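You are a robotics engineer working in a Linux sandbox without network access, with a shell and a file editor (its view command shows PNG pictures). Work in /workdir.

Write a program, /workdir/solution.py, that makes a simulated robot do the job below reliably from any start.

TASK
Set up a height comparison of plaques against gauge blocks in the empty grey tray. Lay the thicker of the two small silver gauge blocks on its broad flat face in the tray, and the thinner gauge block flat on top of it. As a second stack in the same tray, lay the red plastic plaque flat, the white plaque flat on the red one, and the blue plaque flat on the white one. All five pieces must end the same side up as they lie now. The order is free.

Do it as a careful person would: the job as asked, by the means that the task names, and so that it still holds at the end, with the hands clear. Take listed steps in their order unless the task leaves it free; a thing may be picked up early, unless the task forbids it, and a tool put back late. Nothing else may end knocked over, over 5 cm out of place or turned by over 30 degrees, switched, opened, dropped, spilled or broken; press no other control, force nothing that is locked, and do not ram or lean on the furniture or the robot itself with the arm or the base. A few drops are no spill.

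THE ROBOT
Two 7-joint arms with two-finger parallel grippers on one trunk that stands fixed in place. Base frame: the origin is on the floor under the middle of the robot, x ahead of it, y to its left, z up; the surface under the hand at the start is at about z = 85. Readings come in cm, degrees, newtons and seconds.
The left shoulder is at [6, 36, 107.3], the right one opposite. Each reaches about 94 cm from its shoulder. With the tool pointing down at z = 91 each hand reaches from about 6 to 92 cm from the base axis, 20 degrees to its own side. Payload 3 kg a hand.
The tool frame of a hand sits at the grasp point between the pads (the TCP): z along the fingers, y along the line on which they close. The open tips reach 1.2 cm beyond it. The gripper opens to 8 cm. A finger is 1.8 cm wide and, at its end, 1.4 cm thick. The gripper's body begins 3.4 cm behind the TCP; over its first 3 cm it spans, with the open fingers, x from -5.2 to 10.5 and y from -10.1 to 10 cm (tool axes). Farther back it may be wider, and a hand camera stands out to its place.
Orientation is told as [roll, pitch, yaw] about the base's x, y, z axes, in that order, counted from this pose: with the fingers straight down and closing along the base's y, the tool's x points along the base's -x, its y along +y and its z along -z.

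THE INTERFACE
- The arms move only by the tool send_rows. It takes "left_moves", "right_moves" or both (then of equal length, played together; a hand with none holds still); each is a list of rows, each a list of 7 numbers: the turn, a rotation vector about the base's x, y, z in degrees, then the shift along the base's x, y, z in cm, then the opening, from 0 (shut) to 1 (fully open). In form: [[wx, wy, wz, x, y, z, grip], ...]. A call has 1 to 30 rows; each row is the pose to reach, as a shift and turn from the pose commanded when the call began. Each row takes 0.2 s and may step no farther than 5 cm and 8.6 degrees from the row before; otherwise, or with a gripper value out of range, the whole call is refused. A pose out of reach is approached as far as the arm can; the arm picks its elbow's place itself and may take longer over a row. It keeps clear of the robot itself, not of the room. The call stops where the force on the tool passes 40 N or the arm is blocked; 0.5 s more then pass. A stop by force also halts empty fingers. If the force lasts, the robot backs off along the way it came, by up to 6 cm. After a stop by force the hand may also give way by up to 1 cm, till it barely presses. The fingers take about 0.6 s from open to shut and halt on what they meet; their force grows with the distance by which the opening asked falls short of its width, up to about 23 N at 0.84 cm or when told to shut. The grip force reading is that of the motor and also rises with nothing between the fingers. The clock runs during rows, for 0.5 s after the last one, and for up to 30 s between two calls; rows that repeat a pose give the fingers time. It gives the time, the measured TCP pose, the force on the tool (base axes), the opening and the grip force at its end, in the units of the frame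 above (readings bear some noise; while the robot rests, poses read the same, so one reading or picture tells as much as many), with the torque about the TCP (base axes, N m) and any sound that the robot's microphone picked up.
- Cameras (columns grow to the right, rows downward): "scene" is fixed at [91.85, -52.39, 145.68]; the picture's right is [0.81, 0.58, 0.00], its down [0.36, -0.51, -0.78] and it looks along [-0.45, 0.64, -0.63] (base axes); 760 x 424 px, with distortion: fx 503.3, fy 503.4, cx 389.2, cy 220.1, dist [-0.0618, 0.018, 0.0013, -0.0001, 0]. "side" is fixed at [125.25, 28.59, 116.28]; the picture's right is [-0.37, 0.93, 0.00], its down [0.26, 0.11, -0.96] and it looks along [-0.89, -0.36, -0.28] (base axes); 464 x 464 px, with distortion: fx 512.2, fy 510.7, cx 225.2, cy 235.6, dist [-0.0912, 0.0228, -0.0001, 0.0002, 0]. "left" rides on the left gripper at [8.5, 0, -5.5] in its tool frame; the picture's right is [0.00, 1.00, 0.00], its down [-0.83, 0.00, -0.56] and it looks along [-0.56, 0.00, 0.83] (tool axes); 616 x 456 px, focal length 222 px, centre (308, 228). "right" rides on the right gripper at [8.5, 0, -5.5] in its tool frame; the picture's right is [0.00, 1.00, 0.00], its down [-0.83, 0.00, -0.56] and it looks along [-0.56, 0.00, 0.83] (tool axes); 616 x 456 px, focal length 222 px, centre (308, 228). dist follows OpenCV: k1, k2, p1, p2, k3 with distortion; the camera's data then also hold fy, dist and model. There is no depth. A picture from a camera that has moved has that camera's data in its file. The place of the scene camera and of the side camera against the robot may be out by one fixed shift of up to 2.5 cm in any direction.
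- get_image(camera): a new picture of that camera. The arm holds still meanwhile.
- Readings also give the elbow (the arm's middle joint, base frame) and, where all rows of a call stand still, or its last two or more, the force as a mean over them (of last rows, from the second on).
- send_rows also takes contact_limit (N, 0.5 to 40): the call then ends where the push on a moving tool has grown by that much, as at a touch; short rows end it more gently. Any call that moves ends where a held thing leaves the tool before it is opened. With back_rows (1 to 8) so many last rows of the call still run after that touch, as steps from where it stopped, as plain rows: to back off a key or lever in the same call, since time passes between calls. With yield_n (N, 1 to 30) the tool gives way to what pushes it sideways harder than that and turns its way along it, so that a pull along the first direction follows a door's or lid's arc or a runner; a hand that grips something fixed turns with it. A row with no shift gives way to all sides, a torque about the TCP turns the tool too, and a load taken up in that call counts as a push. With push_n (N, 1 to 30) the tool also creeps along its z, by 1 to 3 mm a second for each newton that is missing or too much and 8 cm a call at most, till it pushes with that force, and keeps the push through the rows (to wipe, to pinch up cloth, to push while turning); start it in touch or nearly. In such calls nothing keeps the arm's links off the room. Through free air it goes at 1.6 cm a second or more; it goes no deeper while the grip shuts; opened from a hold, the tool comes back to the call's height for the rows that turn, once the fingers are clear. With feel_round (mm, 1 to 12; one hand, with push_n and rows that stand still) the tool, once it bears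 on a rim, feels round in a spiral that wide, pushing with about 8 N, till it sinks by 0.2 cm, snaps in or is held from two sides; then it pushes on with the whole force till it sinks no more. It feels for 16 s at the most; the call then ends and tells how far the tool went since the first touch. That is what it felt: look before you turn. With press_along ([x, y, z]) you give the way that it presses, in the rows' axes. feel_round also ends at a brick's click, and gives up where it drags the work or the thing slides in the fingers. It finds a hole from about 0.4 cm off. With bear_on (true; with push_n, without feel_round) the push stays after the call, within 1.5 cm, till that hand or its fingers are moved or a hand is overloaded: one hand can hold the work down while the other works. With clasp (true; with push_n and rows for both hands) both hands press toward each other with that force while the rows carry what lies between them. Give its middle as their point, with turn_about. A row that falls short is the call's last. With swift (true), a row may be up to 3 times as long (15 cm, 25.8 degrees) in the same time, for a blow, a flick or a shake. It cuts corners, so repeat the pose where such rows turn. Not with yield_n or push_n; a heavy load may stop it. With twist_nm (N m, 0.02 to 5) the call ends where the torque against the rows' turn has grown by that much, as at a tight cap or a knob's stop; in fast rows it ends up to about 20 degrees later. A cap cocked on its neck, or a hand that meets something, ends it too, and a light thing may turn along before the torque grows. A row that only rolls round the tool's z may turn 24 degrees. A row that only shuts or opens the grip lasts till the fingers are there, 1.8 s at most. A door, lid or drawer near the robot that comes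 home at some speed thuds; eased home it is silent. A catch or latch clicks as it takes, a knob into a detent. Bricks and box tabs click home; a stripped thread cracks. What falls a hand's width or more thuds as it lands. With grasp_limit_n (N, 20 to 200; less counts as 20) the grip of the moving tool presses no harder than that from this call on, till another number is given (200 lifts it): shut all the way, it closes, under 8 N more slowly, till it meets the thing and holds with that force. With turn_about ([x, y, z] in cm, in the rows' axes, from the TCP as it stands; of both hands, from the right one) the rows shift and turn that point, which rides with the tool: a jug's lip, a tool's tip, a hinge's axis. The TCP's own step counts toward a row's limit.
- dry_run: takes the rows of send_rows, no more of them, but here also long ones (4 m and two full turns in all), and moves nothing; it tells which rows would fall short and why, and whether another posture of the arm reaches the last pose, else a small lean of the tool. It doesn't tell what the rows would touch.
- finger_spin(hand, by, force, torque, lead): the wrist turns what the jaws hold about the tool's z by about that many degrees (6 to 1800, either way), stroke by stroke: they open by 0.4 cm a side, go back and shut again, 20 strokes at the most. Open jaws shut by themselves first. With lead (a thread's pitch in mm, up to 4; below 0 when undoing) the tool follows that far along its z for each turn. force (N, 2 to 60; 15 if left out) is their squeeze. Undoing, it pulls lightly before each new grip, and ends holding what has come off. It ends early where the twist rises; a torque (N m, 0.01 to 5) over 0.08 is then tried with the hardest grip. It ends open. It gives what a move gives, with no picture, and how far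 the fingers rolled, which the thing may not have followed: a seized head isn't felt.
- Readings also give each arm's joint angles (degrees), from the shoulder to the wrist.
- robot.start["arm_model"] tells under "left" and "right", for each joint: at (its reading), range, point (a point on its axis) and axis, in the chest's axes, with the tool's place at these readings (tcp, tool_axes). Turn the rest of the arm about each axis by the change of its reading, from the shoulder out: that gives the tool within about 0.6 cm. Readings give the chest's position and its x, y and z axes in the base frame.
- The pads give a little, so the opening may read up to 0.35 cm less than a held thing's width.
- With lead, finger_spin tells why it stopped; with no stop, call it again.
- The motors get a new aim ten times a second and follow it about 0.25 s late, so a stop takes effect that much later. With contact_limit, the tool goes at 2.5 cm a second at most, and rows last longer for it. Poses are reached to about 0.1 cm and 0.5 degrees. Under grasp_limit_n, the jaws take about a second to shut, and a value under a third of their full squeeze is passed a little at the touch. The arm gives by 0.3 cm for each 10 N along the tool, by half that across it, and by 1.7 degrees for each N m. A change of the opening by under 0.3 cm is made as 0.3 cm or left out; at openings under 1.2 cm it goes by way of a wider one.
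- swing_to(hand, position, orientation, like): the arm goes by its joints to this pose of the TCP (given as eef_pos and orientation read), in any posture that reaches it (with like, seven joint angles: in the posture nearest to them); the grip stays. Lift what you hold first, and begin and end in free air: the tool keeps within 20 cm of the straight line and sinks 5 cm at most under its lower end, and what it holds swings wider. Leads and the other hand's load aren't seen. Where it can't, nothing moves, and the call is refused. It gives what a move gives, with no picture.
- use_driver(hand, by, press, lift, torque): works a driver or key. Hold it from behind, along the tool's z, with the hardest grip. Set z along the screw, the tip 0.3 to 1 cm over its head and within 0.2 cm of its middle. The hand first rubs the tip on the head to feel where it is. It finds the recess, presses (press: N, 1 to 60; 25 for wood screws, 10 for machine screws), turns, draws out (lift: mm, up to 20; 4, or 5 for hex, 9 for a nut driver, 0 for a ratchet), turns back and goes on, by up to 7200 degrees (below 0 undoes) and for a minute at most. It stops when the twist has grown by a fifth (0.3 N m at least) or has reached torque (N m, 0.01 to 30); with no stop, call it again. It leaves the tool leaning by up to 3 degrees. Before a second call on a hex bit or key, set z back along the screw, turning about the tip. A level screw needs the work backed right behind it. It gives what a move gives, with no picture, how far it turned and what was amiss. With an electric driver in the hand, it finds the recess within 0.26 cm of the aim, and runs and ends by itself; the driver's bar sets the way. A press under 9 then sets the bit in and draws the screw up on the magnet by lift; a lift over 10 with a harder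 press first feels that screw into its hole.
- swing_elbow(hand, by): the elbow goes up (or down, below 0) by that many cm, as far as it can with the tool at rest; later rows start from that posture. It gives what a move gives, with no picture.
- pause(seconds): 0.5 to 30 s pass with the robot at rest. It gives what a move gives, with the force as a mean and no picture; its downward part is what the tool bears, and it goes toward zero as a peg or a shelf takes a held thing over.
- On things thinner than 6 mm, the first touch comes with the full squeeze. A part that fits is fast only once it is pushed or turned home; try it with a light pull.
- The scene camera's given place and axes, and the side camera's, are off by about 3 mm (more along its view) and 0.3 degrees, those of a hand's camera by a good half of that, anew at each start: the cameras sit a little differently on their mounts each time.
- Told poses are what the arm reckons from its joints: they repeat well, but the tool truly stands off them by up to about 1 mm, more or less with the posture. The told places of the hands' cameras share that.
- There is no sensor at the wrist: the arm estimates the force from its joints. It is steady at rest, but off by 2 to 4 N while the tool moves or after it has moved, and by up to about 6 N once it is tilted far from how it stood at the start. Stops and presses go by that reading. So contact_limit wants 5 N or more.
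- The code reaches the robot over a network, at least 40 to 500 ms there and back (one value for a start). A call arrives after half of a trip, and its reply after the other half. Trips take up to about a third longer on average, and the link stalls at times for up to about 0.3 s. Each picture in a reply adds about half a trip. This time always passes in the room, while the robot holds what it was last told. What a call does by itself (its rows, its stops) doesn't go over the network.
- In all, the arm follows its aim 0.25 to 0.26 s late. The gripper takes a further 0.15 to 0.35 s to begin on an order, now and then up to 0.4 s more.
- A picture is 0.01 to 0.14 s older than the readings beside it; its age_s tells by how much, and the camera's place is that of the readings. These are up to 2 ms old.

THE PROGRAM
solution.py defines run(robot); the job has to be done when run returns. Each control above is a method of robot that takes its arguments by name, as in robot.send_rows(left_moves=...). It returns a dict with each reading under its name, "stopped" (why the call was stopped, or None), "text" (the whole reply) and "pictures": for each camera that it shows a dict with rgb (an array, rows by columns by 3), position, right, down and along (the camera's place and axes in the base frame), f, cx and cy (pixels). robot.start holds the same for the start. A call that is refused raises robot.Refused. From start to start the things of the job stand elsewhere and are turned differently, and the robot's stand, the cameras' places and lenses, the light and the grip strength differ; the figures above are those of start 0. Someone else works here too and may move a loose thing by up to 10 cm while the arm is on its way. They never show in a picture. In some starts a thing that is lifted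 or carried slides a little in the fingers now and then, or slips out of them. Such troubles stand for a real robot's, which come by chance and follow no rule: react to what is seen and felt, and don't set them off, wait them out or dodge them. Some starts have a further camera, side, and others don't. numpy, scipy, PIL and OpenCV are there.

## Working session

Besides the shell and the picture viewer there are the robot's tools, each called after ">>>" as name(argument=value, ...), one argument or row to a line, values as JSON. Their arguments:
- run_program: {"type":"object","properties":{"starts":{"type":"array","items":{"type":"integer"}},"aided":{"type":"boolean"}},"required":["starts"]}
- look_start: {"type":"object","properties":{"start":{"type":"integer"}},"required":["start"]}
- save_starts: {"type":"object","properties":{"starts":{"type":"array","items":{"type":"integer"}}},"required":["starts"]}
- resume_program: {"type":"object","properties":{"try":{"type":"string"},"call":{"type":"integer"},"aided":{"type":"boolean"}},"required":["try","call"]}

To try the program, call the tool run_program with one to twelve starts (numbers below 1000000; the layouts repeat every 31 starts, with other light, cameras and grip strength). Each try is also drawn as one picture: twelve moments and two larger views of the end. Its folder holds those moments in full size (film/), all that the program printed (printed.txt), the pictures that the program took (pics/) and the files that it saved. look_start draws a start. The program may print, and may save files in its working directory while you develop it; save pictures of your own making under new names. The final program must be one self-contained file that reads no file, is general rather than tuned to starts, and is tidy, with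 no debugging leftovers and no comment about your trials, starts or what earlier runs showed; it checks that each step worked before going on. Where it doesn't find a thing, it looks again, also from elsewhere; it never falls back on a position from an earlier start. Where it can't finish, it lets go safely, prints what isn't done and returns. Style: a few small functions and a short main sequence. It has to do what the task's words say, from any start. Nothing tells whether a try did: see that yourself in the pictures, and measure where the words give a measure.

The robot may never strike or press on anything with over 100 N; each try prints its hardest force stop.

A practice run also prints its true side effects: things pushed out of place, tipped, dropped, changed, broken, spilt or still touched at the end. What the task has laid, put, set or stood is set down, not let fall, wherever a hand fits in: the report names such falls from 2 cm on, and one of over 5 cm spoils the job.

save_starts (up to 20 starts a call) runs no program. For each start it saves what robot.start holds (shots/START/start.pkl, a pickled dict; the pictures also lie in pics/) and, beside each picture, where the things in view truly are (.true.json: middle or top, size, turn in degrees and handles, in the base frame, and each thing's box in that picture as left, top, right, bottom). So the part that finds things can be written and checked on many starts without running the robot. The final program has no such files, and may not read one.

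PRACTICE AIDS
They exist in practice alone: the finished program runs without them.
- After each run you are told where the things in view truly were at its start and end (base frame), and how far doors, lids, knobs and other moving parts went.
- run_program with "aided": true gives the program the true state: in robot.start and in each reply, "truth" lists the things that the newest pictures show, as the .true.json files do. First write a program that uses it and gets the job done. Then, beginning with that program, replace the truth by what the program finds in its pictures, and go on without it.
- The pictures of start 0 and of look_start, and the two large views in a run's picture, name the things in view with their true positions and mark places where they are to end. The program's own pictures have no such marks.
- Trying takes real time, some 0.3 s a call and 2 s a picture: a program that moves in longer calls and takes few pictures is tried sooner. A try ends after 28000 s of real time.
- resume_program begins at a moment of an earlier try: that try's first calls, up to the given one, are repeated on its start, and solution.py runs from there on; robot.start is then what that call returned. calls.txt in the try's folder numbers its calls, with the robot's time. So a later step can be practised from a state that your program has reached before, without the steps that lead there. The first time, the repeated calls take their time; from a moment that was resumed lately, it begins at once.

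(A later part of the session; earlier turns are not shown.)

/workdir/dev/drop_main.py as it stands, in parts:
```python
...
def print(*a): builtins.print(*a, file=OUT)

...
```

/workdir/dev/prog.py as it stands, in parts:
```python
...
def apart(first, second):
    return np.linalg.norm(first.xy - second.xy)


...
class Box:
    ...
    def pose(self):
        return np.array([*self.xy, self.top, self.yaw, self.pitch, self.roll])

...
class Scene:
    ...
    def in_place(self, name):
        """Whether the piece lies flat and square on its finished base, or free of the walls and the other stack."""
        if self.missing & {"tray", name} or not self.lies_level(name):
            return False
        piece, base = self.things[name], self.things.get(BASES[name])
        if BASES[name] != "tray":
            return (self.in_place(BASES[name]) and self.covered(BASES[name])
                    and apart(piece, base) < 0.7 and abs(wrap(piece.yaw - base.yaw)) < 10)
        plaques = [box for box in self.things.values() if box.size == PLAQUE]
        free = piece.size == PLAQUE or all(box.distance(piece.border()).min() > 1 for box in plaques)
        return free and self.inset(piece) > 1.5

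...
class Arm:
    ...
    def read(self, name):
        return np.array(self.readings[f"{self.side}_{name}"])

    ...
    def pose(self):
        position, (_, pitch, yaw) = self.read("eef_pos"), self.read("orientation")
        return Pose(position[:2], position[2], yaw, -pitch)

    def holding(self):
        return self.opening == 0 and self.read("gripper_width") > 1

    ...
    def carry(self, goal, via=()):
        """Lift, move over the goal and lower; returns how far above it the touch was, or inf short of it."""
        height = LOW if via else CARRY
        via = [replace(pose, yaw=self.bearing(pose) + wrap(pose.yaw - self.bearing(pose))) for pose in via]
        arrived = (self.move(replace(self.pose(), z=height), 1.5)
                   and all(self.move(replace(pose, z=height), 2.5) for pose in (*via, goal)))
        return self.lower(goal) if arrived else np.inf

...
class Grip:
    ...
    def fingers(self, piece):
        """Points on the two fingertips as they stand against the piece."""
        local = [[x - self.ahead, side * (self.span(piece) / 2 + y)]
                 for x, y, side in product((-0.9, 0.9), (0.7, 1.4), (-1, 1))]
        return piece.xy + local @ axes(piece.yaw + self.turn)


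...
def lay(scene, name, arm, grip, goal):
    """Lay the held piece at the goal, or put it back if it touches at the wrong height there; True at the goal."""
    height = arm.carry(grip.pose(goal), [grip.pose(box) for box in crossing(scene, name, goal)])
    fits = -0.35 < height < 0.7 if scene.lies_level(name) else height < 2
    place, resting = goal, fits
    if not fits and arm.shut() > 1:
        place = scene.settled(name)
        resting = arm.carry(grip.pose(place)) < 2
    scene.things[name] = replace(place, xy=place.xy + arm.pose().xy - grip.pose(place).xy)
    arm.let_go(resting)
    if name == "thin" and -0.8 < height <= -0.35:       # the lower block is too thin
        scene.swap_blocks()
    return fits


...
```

View /workdir/runs/017_start64/film.png

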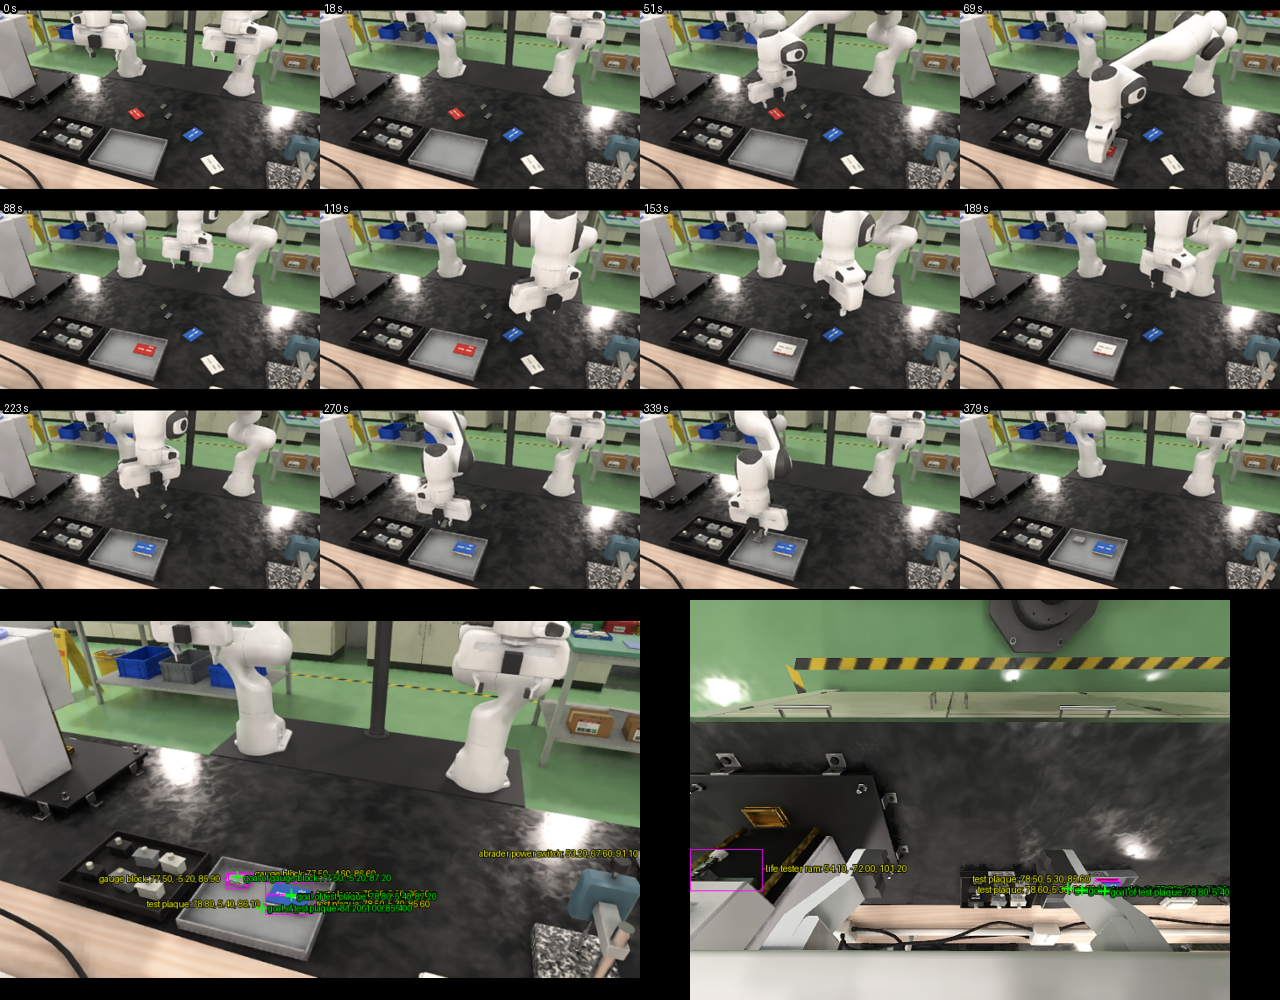

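```bash
cd /workdir/dev; cat > offs.py <<'EOF'
import sys,re,glob,numpy as np
B={'white':'red','blue':'white','thin':'thick'}
res={k:[] for k in B}
for d in sorted(sum((glob.glob('../runs/'+a+'*') for a in sys.argv[1:]),[])):
    cur={}
    def flush():
        for u,b in B.items():
            if u in cur and b in cur and cur[u][1]!='covered' and cur[b][1]=='covered':
                res[u].append((np.linalg.norm(cur[u][0][:2]-cur[b][0][:2]), d[8:], cur[u][2], abs((cur[u][0][3]-cur[b][0][3]+90)%180-90)))
    for l in open(d+'/log.txt'):
        if 'SURVEY' in l: flush(); cur={}
        m=re.match(r'\s*([\d.]+)\s+(tray|red|white|blue|thick|thin) \[(.*?)\] (covered|s[\d.]+) (IN)?',l)
        if m: cur[m[2]]=(np.array(list(map(float,m[3].split()))),m[4],m[5])
    flush()
for k,v in res.items():
    o=np.array([x[0] for x in v]); print(k,len(o),np.percentile(o,[50,75,90,95,100]).round(2), 'yaw',np.percentile([x[3] for x in v],[50,90,100]).round(1))
    print('   ',[(round(x[0],2),x[1],x[2]) for x in v if x[0]>.42])
EOF
python3 offs.py 009 010 011 012_start14 012_start19 012_start2 012_start29 012_start7 013 014 015 016 017 | cut -c1-1500
```

```text
Traceback (most recent call last):
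  File "/workdir/dev/offs.py", line 10, in <module>
    for l in open(d+'/log.txt'):
             ~~~~^^^^^^^^^^^^^^
FileNotFoundError: [Errno 2] No such file or directory: '../runs/010_start26/log.txt'
```

```bash
cd /workdir/dev; python3 offs.py 009 012_start14 012_start19 012_start29 012_start7 013 014 015 016 017 | sed 's/np.float64//g' | cut -c1-1500
```

```text
white 52 [0.17 0.23 0.33 1.8  3.09] yaw [0.4 1.2 3.8]
    [((0.77), '012_start19', None), ((3.07), '014_start34', None), ((3.07), '014_start34', None), ((3.09), '014_start34', None)]
blue 154 [0.12 0.21 0.29 0.33 0.56] yaw [0.4 1.  1.5]
    [((0.53), '016_start0', 'IN'), ((0.54), '016_start0', 'IN'), ((0.51), '016_start0', 'IN'), ((0.5), '016_start0', 'IN'), ((0.56), '016_start0', 'IN'), ((0.55), '016_start0', 'IN'), ((0.5), '016_start0', 'IN')]
thin 27 [0.13 0.25 0.31 0.5  0.66] yaw [0.6 2.1 3.2]
    [((0.66), '014_start40', 'IN'), ((0.58), '017_start64', 'IN')]
```

```bash
cd /workdir/dev; cp prog.py prog_v5.py; python3 - <<'EOF'
s=open('prog.py').read()
s=s.replace("and apart(piece, base) < 0.7 and","and apart(piece, base) < 0.5 and")
s=s.replace("""        resting = arm.carry(grip.pose(place)) < 2
    scene.things[name]""","""        resting = arm.carry(grip.pose(place)) < 2
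    if not arm.holding():
        print(f"The {name} piece slipped from the fingers.")
    scene.things[name]""")
open('prog.py','w').write(s)
EOF
diff prog_v5.py prog.py; cp prog.py ../solution.py
```

```text
353c353
<                     and apart(piece, base) < 0.7 and abs(wrap(piece.yaw - base.yaw)) < 10)
---
>                     and apart(piece, base) < 0.5 and abs(wrap(piece.yaw - base.yaw)) < 10)
625a626,627
>     if not arm.holding():
>         print(f"The {name} piece slipped from the fingers.")
```

>>> run_program(
  starts=[101,203,305,407,509,611,713,815,917,1019],
)

```text
start 101: the program ran to its end; ended at 467 s after 222 calls; force stops 0; side effects: none; picture: runs/018_start101/film.png
truly, at the start (base frame, cm): gauge block middle [61.4, 8.8, 85.5], turned -154.0 degrees; tested sample tray top [80.1, 6.1, 85.4], turned -91.0 degrees; gauge block middle [61.9, 3.1, 85.2], turned -154.0 degrees; test plaque middle [50.3, -11.4, 85.2], turned -41.0 degrees; test plaque middle [74.1, 28.6, 85.2], turned 43.0 degrees; test plaque middle [65.1, 27.1, 85.2], turned 4.0 degrees; grey door switch plunger middle [74.1, -19.4, 88.7], slid to -0.0 (shut 0.0, open 0.8); white door switch plunger middle [74.0, -13.7, 88.7], slid to -0.0 (shut 0.0, open 0.8); black door switch plunger middle [73.4, -26.0, 88.7], slid to -0.0 (shut 0.0, open 0.8); door switch middle [74.1, -19.4, 86.7], turned -85.0 degrees; door switch middle [74.0, -13.7, 86.7], turned -95.0 degrees; door switch middle [73.4, -26.0, 86.7], turned -91.0 degrees; second grey door switch plunger middle [80.4, -19.6, 88.7], slid to -0.0 (shut 0.0, open 0.8); second white door switch plunger middle [80.7, -13.8, 88.7], slid to -0.0 (shut 0.0, open 0.8); second black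 door switch plunger middle [80.8, -26.2, 88.7], slid to -0.0 (shut 0.0, open 0.8); sample tray middle [77.0, -19.8, 86.1], turned -90.0 degrees
truly, at the end (base frame, cm): gauge block middle [76.3, 0.0, 85.9], turned -91.0 degrees; tested sample tray top [80.1, 6.1, 85.4], turned -91.0 degrees; gauge block middle [76.4, 0.0, 86.6], turned -90.0 degrees; test plaque middle [77.7, 8.3, 85.6], turned -92.0 degrees; test plaque middle [77.8, 8.2, 86.1], turned -91.0 degrees; test plaque middle [77.7, 8.2, 86.6], turned -91.0 degrees; abrader power switch middle [53.2, 67.6, 91.1], turned to -7.0 degrees (shut -7.0, open 7.0); life tester ram middle [54.1, -72.0, 101.2], slid to -0.0 (shut 0.0, open 6.0); thickness gauge zero button middle [75.1, 48.4, 97.6], slid to -0.0 (shut 0.0, open 0.3); thickness gauge on button middle [75.1, 51.6, 97.6], slid to -0.0 (shut 0.0, open 0.3); black door switch plunger middle [73.4, -26.0, 88.7], slid to -0.0 (shut 0.0, open 0.8)
truly, parts that move: grey door switch plunger slides from 0 (shut) to 8 (open) mm: -0 at the start, -0 to -0 on the way, -0 at the end; white door switch plunger slides from 0 (shut) to 8 (open) mm: -0 at the start, -0 to -0 on the way, -0 at the end; black door switch plunger slides from 0 (shut) to 8 (open) mm: -0 at the start, -0 to -0 on the way, -0 at the end; second grey door switch plunger slides from 0 (shut) to 8 (open) mm: -0 at the start, -0 to -0 on the way, -0 at the end; second white door switch plunger slides from 0 (shut) to 8 (open) mm: -0 at the start, -0 to -0 on the way, -0 at the end; second black door switch plunger slides from 0 (shut) to 8 (open) mm: -0 at the start, -0 to -0 on the way, -0 at the end; abrader power switch turns from -7 (shut) to 7 (open) degrees: -7 at the start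, -7 to -7 on the way, -7 at the end; thickness gauge zero button slides from 0 (shut) to 3 (open) mm: -0 at the start, -0 to -0 on the way, -0 at the end
Both stacks are in place.

start 203: the program ran to its end; ended at 434 s after 193 calls; force stops 0; side effects: none; picture: runs/018_start203/film.png
truly, at the start (base frame, cm): gauge block middle [59.2, -6.3, 85.5], turned 36.0 degrees; tested sample tray top [75.3, -14.5, 85.4], turned -166.0 degrees; gauge block middle [48.8, -10.2, 85.2], turned -180.0 degrees; test plaque middle [57.2, -19.2, 85.2], turned 117.0 degrees; test plaque middle [73.9, 4.8, 85.2], turned -4.0 degrees; test plaque middle [69.0, 16.3, 85.2], turned 15.0 degrees; thickness gauge zero button middle [75.1, 43.4, 97.6], slid to -0.0 (shut 0.0, open 0.3); lamp module middle [84.0, 19.8, 86.1], turned -90.0 degrees; thickness gauge spindle middle [77.0, 45.0, 100.7], slid to -0.0 (shut 0.0, open 3.5); white door switch plunger middle [74.0, -31.1, 88.7], slid to -0.0 (shut 0.0, open 0.8); thickness gauge on button middle [75.1, 46.6, 97.6], slid to -0.0 (shut 0.0, open 0.3); door switch middle [74.0, -31.1, 86.7], turned -95.0 degrees; sample tray middle [75.3, -14.5, 86.1], turned -166.0 degrees; grey door switch plunger middle [74.1, -36.8, 88.7], slid to -0.0 (shut 0.0, open 0.8); door switch middle [74.1, -36.8, 86.7], turned -85.0 degrees; second white door switch plunger middle [80.7, -31.2, 88.7], slid to -0.0 (shut 0.0, open 0.8)
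truly, at the end (base frame, cm): gauge block middle [70.0, -19.6, 85.9], turned 13.0 degrees; tested sample tray top [75.3, -14.5, 85.4], turned -167.0 degrees; gauge block middle [69.8, -19.6, 86.6], turned -168.0 degrees; test plaque middle [70.3, -13.3, 85.6], turned 13.0 degrees; test plaque middle [70.5, -13.2, 86.1], turned 14.0 degrees; test plaque middle [70.4, -13.2, 86.6], turned 15.0 degrees; life tester preset dial middle [48.9, -71.2, 108.5], turned to 0.0 degrees (shut 0.0, open 120.0); abrader power switch middle [53.2, 62.6, 91.1], turned to -7.0 degrees (shut -7.0, open 7.0); abrader rubs dial middle [51.5, 67.3, 90.9], turned to -0.0 degrees (shut 0.0, open 70.0); thickness gauge spindle middle [77.0, 45.0, 100.7], slid to -0.0 (shut 0.0, open 3.5); abrader supply reel middle [62.6, 69.5, 103.0], turned to 0.0 degrees (shut 0.0, open 360.0); grey door switch plunger middle [74.1, -36.8, 88.7], slid to -0.0 (shut 0.0, open 0.8); white door switch plunger middle [74.0, -31.1, 88.7], slid to -0.0 (shut 0.0, open 0.8); black door switch plunger middle [73.4, -43.4, 88.7], slid to -0.0 (shut 0.0, open 0.8)
truly, parts that move: thickness gauge zero button slides from 0 (shut) to 3 (open) mm: -0 at the start, -0 to -0 on the way, -0 at the end; thickness gauge spindle slides from 0 (shut) to 35 (open) mm: -0 at the start, -0 to -0 on the way, -0 at the end; white door switch plunger slides from 0 (shut) to 8 (open) mm: -0 at the start, -0 to -0 on the way, -0 at the end; thickness gauge on button slides from 0 (shut) to 3 (open) mm: -0 at the start, -0 to -0 on the way, -0 at the end; grey door switch plunger slides from 0 (shut) to 8 (open) mm: -0 at the start, -0 to -0 on the way, -0 at the end; second white door switch plunger slides from 0 (shut) to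 8 (open) mm: -0 at the start, -0 to -0 on the way, -0 at the end; abrader power switch turns from -7 (shut) to 7 (open) degrees: -7 at the start, -7 to -7 on the way, -7 at the end; abrader rubs dial turns from 0 (shut) to 70 (open) degrees: -0 at the start, -0 to -0 on the way, -0 at the end
Both stacks are in place.

start 305: the program ran to its end; ended at 572 s after 245 calls; force stops 0; side effects: none; picture: runs/018_start305/film.png
truly, at the start (base frame, cm): gauge block middle [50.3, 9.8, 85.5], turned 98.0 degrees; tested sample tray top [72.7, -8.9, 85.4], turned 98.0 degrees; gauge block middle [46.3, -5.8, 85.2], turned 14.0 degrees; test plaque middle [55.0, -22.4, 85.2], turned -163.0 degrees; test plaque middle [71.2, 14.9, 85.2], turned 96.0 degrees; test plaque middle [57.9, 13.2, 85.2], turned 110.0 degrees; white door switch plunger middle [69.0, -29.7, 88.7], slid to -0.0 (shut 0.0, open 0.8); door switch middle [69.0, -29.7, 86.7], turned -95.0 degrees; thickness gauge zero button middle [70.1, 43.4, 97.6], slid to -0.0 (shut 0.0, open 0.3); grey door switch plunger middle [69.1, -35.4, 88.7], slid to -0.0 (shut 0.0, open 0.8); thickness gauge spindle middle [72.0, 45.0, 100.7], slid to -0.0 (shut 0.0, open 3.5); door switch middle [69.1, -35.4, 86.7], turned -85.0 degrees; thickness gauge on button middle [70.1, 46.6, 97.6], slid to -0.0 (shut 0.0, open 0.3); second white door switch plunger middle [75.7, -29.8, 88.7], slid to -0.0 (shut 0.0, open 0.8); sample tray middle [72.7, -8.9, 86.1], turned 98.0 degrees; door switch middle [75.7, -29.8, 86.7], turned -88.0 degrees
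truly, at the end (base frame, cm): gauge block middle [69.6, -12.7, 85.9], turned 98.0 degrees; tested sample tray top [72.7, -8.9, 85.4], turned 99.0 degrees; gauge block middle [69.4, -12.9, 86.6], turned 99.0 degrees; test plaque middle [69.6, -4.7, 85.6], turned -81.0 degrees; test plaque middle [69.8, -4.8, 86.1], turned 99.0 degrees; test plaque middle [69.6, -4.5, 86.6], turned -81.0 degrees; abrader power switch middle [48.2, 62.6, 91.1], turned to -7.0 degrees (shut -7.0, open 7.0); thickness gauge zero button middle [70.1, 43.4, 97.6], slid to -0.0 (shut 0.0, open 0.3); thickness gauge on button middle [70.1, 46.6, 97.6], slid to -0.0 (shut 0.0, open 0.3); thickness gauge spindle middle [72.0, 45.0, 100.7], slid to -0.0 (shut 0.0, open 3.5); abrader rubs dial middle [46.5, 67.3, 90.9], turned to -0.0 degrees (shut 0.0, open 70.0); grey door switch plunger middle [69.1, -35.4, 88.7], slid to -0.0 (shut 0.0, open 0.8); black door switch plunger middle [68.4, -42.0, 88.7], slid to -0.0 (shut 0.0, open 0.8); white door switch plunger middle [69.0, -29.7, 88.7], slid to -0.0 (shut 0.0, open 0.8); door switch middle [69.1, -35.4, 86.7], turned -85.0 degrees; abrader supply reel middle [57.6, 69.5, 103.0], turned to 0.0 degrees (shut 0.0, open 360.0)
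truly, parts that move: white door switch plunger slides from 0 (shut) to 8 (open) mm: -0 at the start, -0 to -0 on the way, -0 at the end; thickness gauge zero button slides from 0 (shut) to 3 (open) mm: -0 at the start, -0 to -0 on the way, -0 at the end; grey door switch plunger slides from 0 (shut) to 8 (open) mm: -0 at the start, -0 to -0 on the way, -0 at the end; thickness gauge spindle slides from 0 (shut) to 35 (open) mm: -0 at the start, -0 to -0 on the way, -0 at the end; thickness gauge on button slides from 0 (shut) to 3 (open) mm: -0 at the start, -0 to -0 on the way, -0 at the end; second white door switch plunger slides from 0 (shut) to 8 (open) mm: -0 at the start, -0 to -0 on the way, -0 at the end; abrader power switch turns from -7 (shut) to 7 (open) degrees: -7 at the start, -7 to -7 on the way, -7 at the end; black door switch plunger slides from 0 (shut) to 8 (open) mm: -0 at the start, -0 to -0 on the way, -0 at the end
Both stacks are in place.

start 407: the program ran to its end; ended at 369 s after 193 calls; force stops 0; side effects: none; picture: runs/018_start407/film.png
truly, at the start (base frame, cm): gauge block middle [55.0, 8.7, 85.5], turned 57.0 degrees; tested sample tray top [75.9, -4.1, 85.4], turned 6.0 degrees; gauge block middle [49.8, -9.9, 85.2], turned 37.0 degrees; test plaque middle [50.3, -17.9, 85.2], turned 135.0 degrees; test plaque middle [76.1, 10.5, 85.2], turned 88.0 degrees; test plaque middle [64.8, 15.4, 85.2], turned 48.0 degrees; thickness gauge spindle middle [77.0, 45.0, 100.7], slid to -0.0 (shut 0.0, open 3.5); thickness gauge on button middle [75.1, 46.6, 97.6], slid to -0.0 (shut 0.0, open 0.3); white door switch plunger middle [74.0, -26.8, 88.7], slid to -0.0 (shut 0.0, open 0.8); lamp module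 middle [84.0, 24.1, 86.1], turned -90.0 degrees; door switch middle [74.0, -26.8, 86.7], turned -95.0 degrees; grey door switch plunger middle [74.1, -32.5, 88.7], slid to -0.0 (shut 0.0, open 0.8); sample tray middle [75.9, -4.1, 86.1], turned 6.0 degrees; thickness gauge middle [80.0, 45.0, 93.7], turned -90.0 degrees; door switch middle [74.1, -32.5, 86.7], turned -85.0 degrees; black door switch plunger middle [73.4, -39.1, 88.7], slid to -0.0 (shut 0.0, open 0.8)
truly, at the end (base frame, cm): gauge block middle [79.4, -7.7, 85.9], turned 5.0 degrees; tested sample tray top [75.9, -4.1, 85.4], turned 6.0 degrees; gauge block middle [79.4, -7.8, 86.6], turned 7.0 degrees; test plaque middle [70.4, -3.3, 85.6], turned 96.0 degrees; test plaque middle [70.6, -3.6, 86.1], turned -84.0 degrees; test plaque middle [70.7, -3.8, 86.6], turned -83.0 degrees; abrader power switch middle [53.2, 62.6, 91.1], turned to -7.0 degrees (shut -7.0, open 7.0); life tester preset dial middle [48.9, -71.2, 108.5], turned to 0.0 degrees (shut 0.0, open 120.0); abrader rubs dial middle [51.5, 67.3, 90.9], turned to -0.0 degrees (shut 0.0, open 70.0); thickness gauge on button middle [75.1, 46.6, 97.6], slid to -0.0 (shut 0.0, open 0.3); thickness gauge spindle middle [77.0, 45.0, 100.7], slid to -0.0 (shut 0.0, open 3.5); black door switch plunger middle [73.4, -39.1, 88.7], slid to -0.0 (shut 0.0, open 0.8); abrader supply reel middle [62.6, 69.5, 103.0], turned to 0.0 degrees (shut 0.0, open 360.0); grey door switch plunger middle [74.1, -32.5, 88.7], slid to -0.0 (shut 0.0, open 0.8)
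truly, parts that move: thickness gauge spindle slides from 0 (shut) to 35 (open) mm: -0 at the start, -0 to -0 on the way, -0 at the end; thickness gauge on button slides from 0 (shut) to 3 (open) mm: -0 at the start, -0 to -0 on the way, -0 at the end; white door switch plunger slides from 0 (shut) to 8 (open) mm: -0 at the start, -0 to -0 on the way, -0 at the end; grey door switch plunger slides from 0 (shut) to 8 (open) mm: -0 at the start, -0 to -0 on the way, -0 at the end; black door switch plunger slides from 0 (shut) to 8 (open) mm: -0 at the start, -0 to -0 on the way, -0 at the end; abrader power switch turns from -7 (shut) to 7 (open) degrees: -7 at the start, -7 to -7 on the way, -7 at the end; abrader rubs dial turns from 0 (shut) to 70 (open) degrees: -0 at the start, -0 to -0 on the way, -0 at the end; second white door switch plunger slides from 0 (shut) to 8 (open) mm: -0 at the start, -0 to -0 on the way, -0 at the end
Both stacks are in place.

start 509: the program ran to its end; ended at 419 s after 193 calls; force stops 0; side effects: none; picture: runs/018_start509/film.png
truly, at the start (base frame, cm): gauge block middle [47.7, 2.6, 85.5], turned -119.0 degrees; tested sample tray top [73.0, -8.9, 85.4], turned -167.0 degrees; gauge block middle [51.5, -13.3, 85.2], turned 71.0 degrees; test plaque middle [54.4, -21.6, 85.2], turned -166.0 degrees; test plaque middle [76.1, 9.1, 85.2], turned 28.0 degrees; test plaque middle [66.7, 13.0, 85.2], turned -55.0 degrees; white door switch plunger middle [74.0, -29.3, 88.7], slid to -0.0 (shut 0.0, open 0.8); grey door switch plunger middle [74.1, -35.0, 88.7], slid to -0.0 (shut 0.0, open 0.8); door switch middle [74.0, -29.3, 86.7], turned -95.0 degrees; door switch middle [74.1, -35.0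, 86.7], turned -85.0 degrees; black door switch plunger middle [73.4, -41.6, 88.7], slid to -0.0 (shut 0.0, open 0.8); thickness gauge spindle middle [77.0, 45.0, 100.7], slid to -0.0 (shut 0.0, open 3.5); door switch middle [73.4, -41.6, 86.7], turned -91.0 degrees; sample tray middle [73.0, -8.9, 86.1], turned -167.0 degrees; second white door switch plunger middle [80.7, -29.4, 88.7], slid to -0.0 (shut 0.0, open 0.8); thickness gauge on button middle [75.1, 46.6, 97.6], slid to -0.0 (shut 0.0, open 0.3)
truly, at the end (base frame, cm): gauge block middle [67.7, -14.0, 85.9], turned -167.0 degrees; tested sample tray top [73.0, -8.9, 85.4], turned -167.0 degrees; gauge block middle [67.8, -14.1, 86.6], turned 13.0 degrees; test plaque middle [67.9, -7.6, 85.6], turned -167.0 degrees; test plaque middle [68.0, -7.7, 86.1], turned 13.0 degrees; test plaque middle [67.6, -7.8, 86.6], turned 14.0 degrees; life tester preset dial middle [48.9, -71.2, 108.5], turned to 0.0 degrees (shut 0.0, open 120.0); abrader power switch middle [53.2, 62.6, 91.1], turned to -7.0 degrees (shut -7.0, open 7.0); abrader rubs dial middle [51.5, 67.3, 90.9], turned to -0.0 degrees (shut 0.0, open 70.0); thickness gauge zero button middle [75.1, 43.4, 97.6], slid to -0.0 (shut 0.0, open 0.3); thickness gauge on button middle [75.1, 46.6, 97.6], slid to -0.0 (shut 0.0, open 0.3); thickness gauge spindle middle [77.0, 45.0, 100.7], slid to -0.0 (shut 0.0, open 3.5); abrader supply reel middle [62.6, 69.5, 103.0], turned to 0.0 degrees (shut 0.0, open 360.0); black door switch plunger middle [73.4, -41.6, 88.7], slid to -0.0 (shut 0.0, open 0.8); grey door switch plunger middle [74.1, -35.0, 88.7], slid to -0.0 (shut 0.0, open 0.8); white door switch plunger middle [74.0, -29.3, 88.7], slid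 to -0.0 (shut 0.0, open 0.8)
truly, parts that move: white door switch plunger slides from 0 (shut) to 8 (open) mm: -0 at the start, -0 to -0 on the way, -0 at the end; grey door switch plunger slides from 0 (shut) to 8 (open) mm: -0 at the start, -0 to -0 on the way, -0 at the end; black door switch plunger slides from 0 (shut) to 8 (open) mm: -0 at the start, -0 to -0 on the way, -0 at the end; thickness gauge spindle slides from 0 (shut) to 35 (open) mm: -0 at the start, -0 to -0 on the way, -0 at the end; second white door switch plunger slides from 0 (shut) to 8 (open) mm: -0 at the start, -0 to -0 on the way, -0 at the end; thickness gauge on button slides from 0 (shut) to 3 (open) mm: -0 at the start, -0 to -0 on the way, -0 at the end; abrader power switch turns from -7 (shut) to 7 (open) degrees: -7 at the start, -7 to -7 on the way, -7 at the end; life tester preset dial turns from 0 (shut) to 120 (open) degrees: 0 at the start, 0 to 0 on the way, 0 at the end
Both stacks are in place.

start 611: the program ran to its end; ended at 487 s after 252 calls; force stops 0; side effects: none; picture: runs/018_start611/film.png
truly, at the start (base frame, cm): gauge block middle [60.7, 3.6, 85.5], turned -146.0 degrees; tested sample tray top [81.4, -12.5, 85.4], turned 91.0 degrees; gauge block middle [57.4, -10.2, 85.2], turned 32.0 degrees; test plaque middle [65.2, -27.2, 85.2], turned 84.0 degrees; test plaque middle [80.8, 10.9, 85.2], turned 143.0 degrees; test plaque middle [70.6, 12.2, 85.2], turned 137.0 degrees; white door switch plunger middle [79.0, -32.8, 88.7], slid to -0.0 (shut 0.0, open 0.8); grey door switch plunger middle [79.1, -38.5, 88.7], slid to -0.0 (shut 0.0, open 0.8); door switch middle [79.0, -32.8, 86.7], turned -95.0 degrees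; door switch middle [79.1, -38.5, 86.7], turned -85.0 degrees; black door switch plunger middle [78.4, -45.1, 88.7], slid to -0.0 (shut 0.0, open 0.8); thickness gauge zero button middle [80.1, 43.4, 97.6], slid to -0.0 (shut 0.0, open 0.3); door switch middle [78.4, -45.1, 86.7], turned -91.0 degrees; thickness gauge spindle middle [82.0, 45.0, 100.7], slid to -0.0 (shut 0.0, open 3.5); second white door switch plunger middle [85.7, -32.9, 88.7], slid to -0.0 (shut 0.0, open 0.8); sample tray middle [82.0, -38.9, 86.1], turned -90.0 degrees
truly, at the end (base frame, cm): gauge block middle [77.9, -18.8, 85.9], turned -89.0 degrees; tested sample tray top [81.5, -12.5, 85.4], turned 91.0 degrees; gauge block middle [78.1, -18.9, 86.6], turned 90.0 degrees; test plaque middle [78.9, -10.2, 85.6], turned 91.0 degrees; test plaque middle [79.0, -10.3, 86.1], turned 90.0 degrees; test plaque middle [79.2, -10.5, 86.6], turned 91.0 degrees; abrader power switch middle [58.2, 62.6, 91.1], turned to -7.0 degrees (shut -7.0, open 7.0); abrader rubs dial middle [56.5, 67.3, 90.9], turned to -0.0 degrees (shut 0.0, open 70.0)
truly, parts that move: white door switch plunger slides from 0 (shut) to 8 (open) mm: -0 at the start, -0 to -0 on the way, -0 at the end; grey door switch plunger slides from 0 (shut) to 8 (open) mm: -0 at the start, -0 to -0 on the way, -0 at the end; black door switch plunger slides from 0 (shut) to 8 (open) mm: -0 at the start, -0 to -0 on the way, -0 at the end; thickness gauge zero button slides from 0 (shut) to 3 (open) mm: -0 at the start, -0 to -0 on the way, -0 at the end; thickness gauge spindle slides from 0 (shut) to 35 (open) mm: -0 at the start, -0 to -0 on the way, -0 at the end; second white door switch plunger slides from 0 (shut) to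 8 (open) mm: -0 at the start, -0 to -0 on the way, -0 at the end; second grey door switch plunger slides from 0 (shut) to 8 (open) mm: -0 at the start, -0 to -0 on the way, -0 at the end; abrader power switch turns from -7 (shut) to 7 (open) degrees: -7 at the start, -7 to -7 on the way, -7 at the end
Both stacks are in place.

start 713: the program ran to its end; ended at 487 s after 251 calls; force stops 0; side effects: none; picture: runs/018_start713/film.png
truly, at the start (base frame, cm): gauge block middle [55.0, 0.4, 85.5], turned 26.0 degrees; tested sample tray top [76.4, -8.2, 85.4], turned 172.0 degrees; gauge block middle [53.1, -10.3, 85.2], turned 125.0 degrees; test plaque middle [63.7, -23.0, 85.2], turned -72.0 degrees; test plaque middle [77.2, 10.8, 85.2], turned 3.0 degrees; test plaque middle [66.0, 14.1, 85.2], turned -90.0 degrees; thickness gauge zero button middle [75.1, 38.4, 97.6], slid to -0.0 (shut 0.0, open 0.3); thickness gauge spindle middle [77.0, 40.0, 100.7], slid to -0.0 (shut 0.0, open 3.5); thickness gauge middle [80.0, 40.0, 93.7], turned -90.0 degrees; white door switch plunger middle [74.0, -23.8, 88.7], slid to -0.0 (shut 0.0, open 0.8); grey door switch plunger middle [74.1, -29.5, 88.7], slid to -0.0 (shut 0.0, open 0.8); door switch middle [74.0, -23.8, 86.7], turned -95.0 degrees; door switch middle [74.1, -29.5, 86.7], turned -85.0 degrees; black door switch plunger middle [73.4, -36.1, 88.7], slid to -0.0 (shut 0.0, open 0.8); lamp module middle [84.0, 27.1, 86.1], turned -90.0 degrees; door switch middle [73.4, -36.1, 86.7], turned -91.0 degrees
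truly, at the end (base frame, cm): gauge block middle [79.1, -12.6, 85.9], turned -7.0 degrees; tested sample tray top [76.4, -8.2, 85.4], turned 172.0 degrees; gauge block middle [79.6, -13.4, 86.6], turned 172.0 degrees; test plaque middle [71.2, -6.0, 85.6], turned -97.0 degrees; test plaque middle [71.2, -6.3, 86.1], turned -98.0 degrees; test plaque middle [71.3, -6.5, 86.6], turned -97.0 degrees; abrader power switch middle [53.2, 57.6, 91.1], turned to -7.0 degrees (shut -7.0, open 7.0); abrader rubs dial middle [51.5, 62.3, 90.9], turned to -0.0 degrees (shut 0.0, open 70.0); abrader supply reel middle [62.6, 64.5, 103.0], turned to 0.0 degrees (shut 0.0, open 360.0); thickness gauge spindle middle [77.0, 40.0, 100.7], slid to -0.0 (shut 0.0, open 3.5); black door switch plunger middle [73.4, -36.1, 88.7], slid to -0.0 (shut 0.0, open 0.8); abrader start button middle [51.3, 70.3, 90.1], slid to -0.0 (shut 0.0, open 0.3); grey door switch plunger middle [74.1, -29.5, 88.7], slid to -0.0 (shut 0.0, open 0.8)
truly, parts that move: thickness gauge zero button slides from 0 (shut) to 3 (open) mm: -0 at the start, -0 to -0 on the way, -0 at the end; thickness gauge spindle slides from 0 (shut) to 35 (open) mm: -0 at the start, -0 to -0 on the way, -0 at the end; white door switch plunger slides from 0 (shut) to 8 (open) mm: -0 at the start, -0 to -0 on the way, -0 at the end; grey door switch plunger slides from 0 (shut) to 8 (open) mm: -0 at the start, -0 to -0 on the way, -0 at the end; black door switch plunger slides from 0 (shut) to 8 (open) mm: -0 at the start, -0 to -0 on the way, -0 at the end; second white door switch plunger slides from 0 (shut) to 8 (open) mm: -0 at the start, -0 to -0 on the way, -0 at the end; second grey door switch plunger slides from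 0 (shut) to 8 (open) mm: -0 at the start, -0 to -0 on the way, -0 at the end; abrader power switch turns from -7 (shut) to 7 (open) degrees: -7 at the start, -7 to -7 on the way, -7 at the end
The thin piece slipped from the fingers.
Both stacks are in place.

start 815: the program ran to its end; ended at 1256 s after 566 calls; force stops 0; side effects: none; picture: runs/018_start815/film.png
truly, at the start (base frame, cm): gauge block middle [55.5, -2.3, 85.5], turned 58.0 degrees; tested sample tray top [75.9, -11.5, 85.4], turned -89.0 degrees; gauge block middle [48.9, -6.8, 85.2], turned -128.0 degrees; test plaque middle [59.1, -20.3, 85.2], turned 178.0 degrees; test plaque middle [76.2, 8.7, 85.2], turned -141.0 degrees; test plaque middle [64.7, 20.3, 85.2], turned 31.0 degrees; thickness gauge zero button middle [75.1, 43.4, 97.6], slid to -0.0 (shut 0.0, open 0.3); thickness gauge spindle middle [77.0, 45.0, 100.7], slid to -0.0 (shut 0.0, open 3.5); thickness gauge on button middle [75.1, 46.6, 97.6], slid to -0.0 (shut 0.0, open 0.3); white door switch plunger middle [74.0, -28.9, 88.7], slid to -0.0 (shut 0.0, open 0.8); thickness gauge middle [80.0, 45.0, 93.7], turned -90.0 degrees; grey door switch plunger middle [74.1, -34.6, 88.7], slid to -0.0 (shut 0.0, open 0.8); lamp module middle [84.0, 22.0, 86.1], turned -90.0 degrees; door switch middle [74.0, -28.9, 86.7], turned -95.0 degrees; door switch middle [74.1, -34.6, 86.7], turned -85.0 degrees; black door switch plunger middle [73.4, -41.2, 88.7], slid to -0.0 (shut 0.0, open 0.8)
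truly, at the end (base frame, cm): gauge block middle [75.0, -14.4, 85.9], turned 89.0 degrees; tested sample tray top [75.8, -11.5, 85.4], turned -90.0 degrees; gauge block middle [74.9, -14.4, 86.6], turned -88.0 degrees; test plaque middle [73.1, -6.9, 85.6], turned -89.0 degrees; test plaque middle [73.0, -6.8, 86.1], turned 90.0 degrees; test plaque middle [73.0, -6.4, 86.6], turned -90.0 degrees; abrader power switch middle [53.2, 62.6, 91.1], turned to -7.0 degrees (shut -7.0, open 7.0); abrader rubs dial middle [51.5, 67.3, 90.9], turned to -0.0 degrees (shut 0.0, open 70.0); thickness gauge on button middle [75.1, 46.6, 97.6], slid to -0.0 (shut 0.0, open 0.3); thickness gauge spindle middle [77.0, 45.0, 100.7], slid to -0.0 (shut 0.0, open 3.5); abrader supply reel middle [62.6, 69.5, 103.0], turned to 0.0 degrees (shut 0.0, open 360.0); black door switch plunger middle [73.4, -41.2, 88.7], slid to -0.0 (shut 0.0, open 0.8); grey door switch plunger middle [74.1, -34.6, 88.7], slid to -0.0 (shut 0.0, open 0.8)
truly, parts that move: thickness gauge zero button slides from 0 (shut) to 3 (open) mm: -0 at the start, -0 to -0 on the way, -0 at the end; thickness gauge spindle slides from 0 (shut) to 35 (open) mm: -0 at the start, -0 to -0 on the way, -0 at the end; thickness gauge on button slides from 0 (shut) to 3 (open) mm: -0 at the start, -0 to -0 on the way, -0 at the end; white door switch plunger slides from 0 (shut) to 8 (open) mm: -0 at the start, -0 to -0 on the way, -0 at the end; grey door switch plunger slides from 0 (shut) to 8 (open) mm: -0 at the start, -0 to -0 on the way, -0 at the end; black door switch plunger slides from 0 (shut) to 8 (open) mm: -0 at the start, -0 to -0 on the way, -0 at the end; second white door switch plunger slides from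 0 (shut) to 8 (open) mm: -0 at the start, -0 to -0 on the way, -0 at the end; second grey door switch plunger slides from 0 (shut) to 8 (open) mm: -0 at the start, -0 to -0 on the way, -0 at the end
The thin piece slipped from the fingers.
The thin piece slipped from the fingers.
The thin piece slipped from the fingers.
The thin piece slipped from the fingers.
Both stacks are in place.

start 917: the program ran to its end; ended at 442 s after 219 calls; force stops 0; side effects: none; picture: runs/018_start917/film.png
truly, at the start (base frame, cm): gauge block middle [49.8, 12.4, 85.5], turned -153.0 degrees; tested sample tray top [71.4, -6.5, 85.4], turned 12.0 degrees; gauge block middle [52.0, -2.4, 85.2], turned -143.0 degrees; test plaque middle [49.6, -18.0, 85.2], turned 68.0 degrees; test plaque middle [66.9, 14.4, 85.2], turned -130.0 degrees; test plaque middle [56.2, 15.0, 85.2], turned -90.0 degrees; thickness gauge spindle middle [72.0, 45.0, 100.7], slid to -0.0 (shut 0.0, open 3.5); white door switch plunger middle [64.2, -22.9, 88.7], slid to -0.0 (shut 0.0, open 0.8); grey door switch plunger middle [64.3, -28.6, 88.7], slid to -0.0 (shut 0.0, open 0.8); door switch middle [64.2, -22.9, 86.7], turned -95.0 degrees; lamp module middle [74.2, 28.0, 86.1], turned -90.0 degrees; door switch middle [64.3, -28.6, 86.7], turned -85.0 degrees; second white door switch plunger middle [70.9, -23.0, 88.7], slid to -0.0 (shut 0.0, open 0.8); black door switch plunger middle [63.6, -35.2, 88.7], slid to -0.0 (shut 0.0, open 0.8); second grey door switch plunger middle [70.6, -28.8, 88.7], slid to -0.0 (shut 0.0, open 0.8); door switch middle [70.9, -23.0, 86.7], turned -88.0 degrees
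truly, at the end (base frame, cm): gauge block middle [66.0, -11.2, 85.9], turned -169.0 degrees; tested sample tray top [71.4, -6.5, 85.4], turned 12.0 degrees; gauge block middle [65.8, -11.4, 86.6], turned -168.0 degrees; test plaque middle [66.6, -4.9, 85.6], turned 12.0 degrees; test plaque middle [66.7, -5.0, 86.1], turned -168.0 degrees; test plaque middle [66.7, -5.0, 86.6], turned 12.0 degrees; black door switch plunger middle [63.6, -35.2, 88.7], slid to -0.0 (shut 0.0, open 0.8); abrader power switch middle [48.2, 62.6, 91.1], turned to -7.0 degrees (shut -7.0, open 7.0); grey door switch plunger middle [64.3, -28.6, 88.7], slid to -0.0 (shut 0.0, open 0.8); door switch middle [63.6, -35.2, 86.7], turned -91.0 degrees; thickness gauge zero button middle [70.1, 43.4, 97.6], slid to -0.0 (shut 0.0, open 0.3); door switch middle [64.3, -28.6, 86.7], turned -85.0 degrees; white door switch plunger middle [64.2, -22.9, 88.7], slid to -0.0 (shut 0.0, open 0.8); thickness gauge on button middle [70.1, 46.6, 97.6], slid to -0.0 (shut 0.0, open 0.3); thickness gauge spindle middle [72.0, 45.0, 100.7], slid to -0.0 (shut 0.0, open 3.5); door switch middle [64.2, -22.9, 86.7], turned -95.0 degrees
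truly, parts that move: thickness gauge spindle slides from 0 (shut) to 35 (open) mm: -0 at the start, -0 to -0 on the way, -0 at the end; white door switch plunger slides from 0 (shut) to 8 (open) mm: -0 at the start, -0 to -0 on the way, -0 at the end; grey door switch plunger slides from 0 (shut) to 8 (open) mm: -0 at the start, -0 to -0 on the way, -0 at the end; second white door switch plunger slides from 0 (shut) to 8 (open) mm: -0 at the start, -0 to -0 on the way, -0 at the end; black door switch plunger slides from 0 (shut) to 8 (open) mm: -0 at the start, -0 to -0 on the way, -0 at the end; second grey door switch plunger slides from 0 (shut) to 8 (open) mm: -0 at the start, -0 to -0 on the way, -0 at the end; abrader power switch turns from -7 (shut) to 7 (open) degrees: -7 at the start, -7 to -7 on the way, -7 at the end; abrader rubs dial turns from 0 (shut) to 70 (open) degrees: -0 at the start, -0 to -0 on the way, -0 at the end
Both stacks are in place.

start 1019: the program ran to its end; ended at 550 s after 253 calls; force stops 0; side effects: none; picture: runs/018_start1019/film.png
truly, at the start (base frame, cm): gauge block middle [67.3, 7.7, 85.5], turned -94.0 degrees; tested sample tray top [82.0, -0.5, 85.4], turned -88.0 degrees; gauge block middle [57.0, 0.9, 85.2], turned 171.0 degrees; test plaque middle [53.9, -13.9, 85.2], turned -14.0 degrees; test plaque middle [79.8, 16.9, 85.2], turned 20.0 degrees; test plaque middle [69.5, 22.6, 85.2], turned 32.0 degrees; thickness gauge zero button middle [80.1, 43.4, 97.6], slid to -0.0 (shut 0.0, open 0.3); white door switch plunger middle [79.0, -19.4, 88.7], slid to -0.0 (shut 0.0, open 0.8); thickness gauge spindle middle [82.0, 45.0, 100.7], slid to -0.0 (shut 0.0, open 3.5);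 thickness gauge on button middle [80.1, 46.6, 97.6], slid to -0.0 (shut 0.0, open 0.3); grey door switch plunger middle [79.1, -25.1, 88.7], slid to -0.0 (shut 0.0, open 0.8); door switch middle [79.0, -19.4, 86.7], turned -95.0 degrees; black door switch plunger middle [78.4, -31.7, 88.7], slid to -0.0 (shut 0.0, open 0.8); door switch middle [79.1, -25.1, 86.7], turned -85.0 degrees; second white door switch plunger middle [85.7, -19.5, 88.7], slid to -0.0 (shut 0.0, open 0.8); door switch middle [78.4, -31.7, 86.7], turned -91.0 degrees
truly, at the end (base frame, cm): gauge block middle [78.5, -6.8, 85.9], turned -89.0 degrees; tested sample tray top [82.1, -0.5, 85.4], turned -88.0 degrees; gauge block middle [78.4, -7.0, 86.6], turned -89.0 degrees; test plaque middle [80.4, 4.9, 85.6], turned 2.0 degrees; test plaque middle [80.5, 4.9, 86.1], turned 2.0 degrees; test plaque middle [80.7, 4.8, 86.6], turned 2.0 degrees; abrader power switch middle [58.2, 62.6, 91.1], turned to -7.0 degrees (shut -7.0, open 7.0); abrader rubs dial middle [56.5, 67.3, 90.9], turned to -0.0 degrees (shut 0.0, open 70.0)
truly, parts that move: thickness gauge zero button slides from 0 (shut) to 3 (open) mm: -0 at the start, -0 to -0 on the way, -0 at the end; white door switch plunger slides from 0 (shut) to 8 (open) mm: -0 at the start, -0 to -0 on the way, -0 at the end; thickness gauge spindle slides from 0 (shut) to 35 (open) mm: -0 at the start, -0 to -0 on the way, -0 at the end; thickness gauge on button slides from 0 (shut) to 3 (open) mm: -0 at the start, -0 to -0 on the way, -0 at the end; grey door switch plunger slides from 0 (shut) to 8 (open) mm: -0 at the start, -0 to -0 on the way, -0 at the end; black door switch plunger slides from 0 (shut) to 8 (open) mm: -0 at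 the start, -0 to -0 on the way, -0 at the end; second white door switch plunger slides from 0 (shut) to 8 (open) mm: -0 at the start, -0 to -0 on the way, -0 at the end; second grey door switch plunger slides from 0 (shut) to 8 (open) mm: -0 at the start, -0 to -0 on the way, -0 at the end
Both stacks are in place.
```

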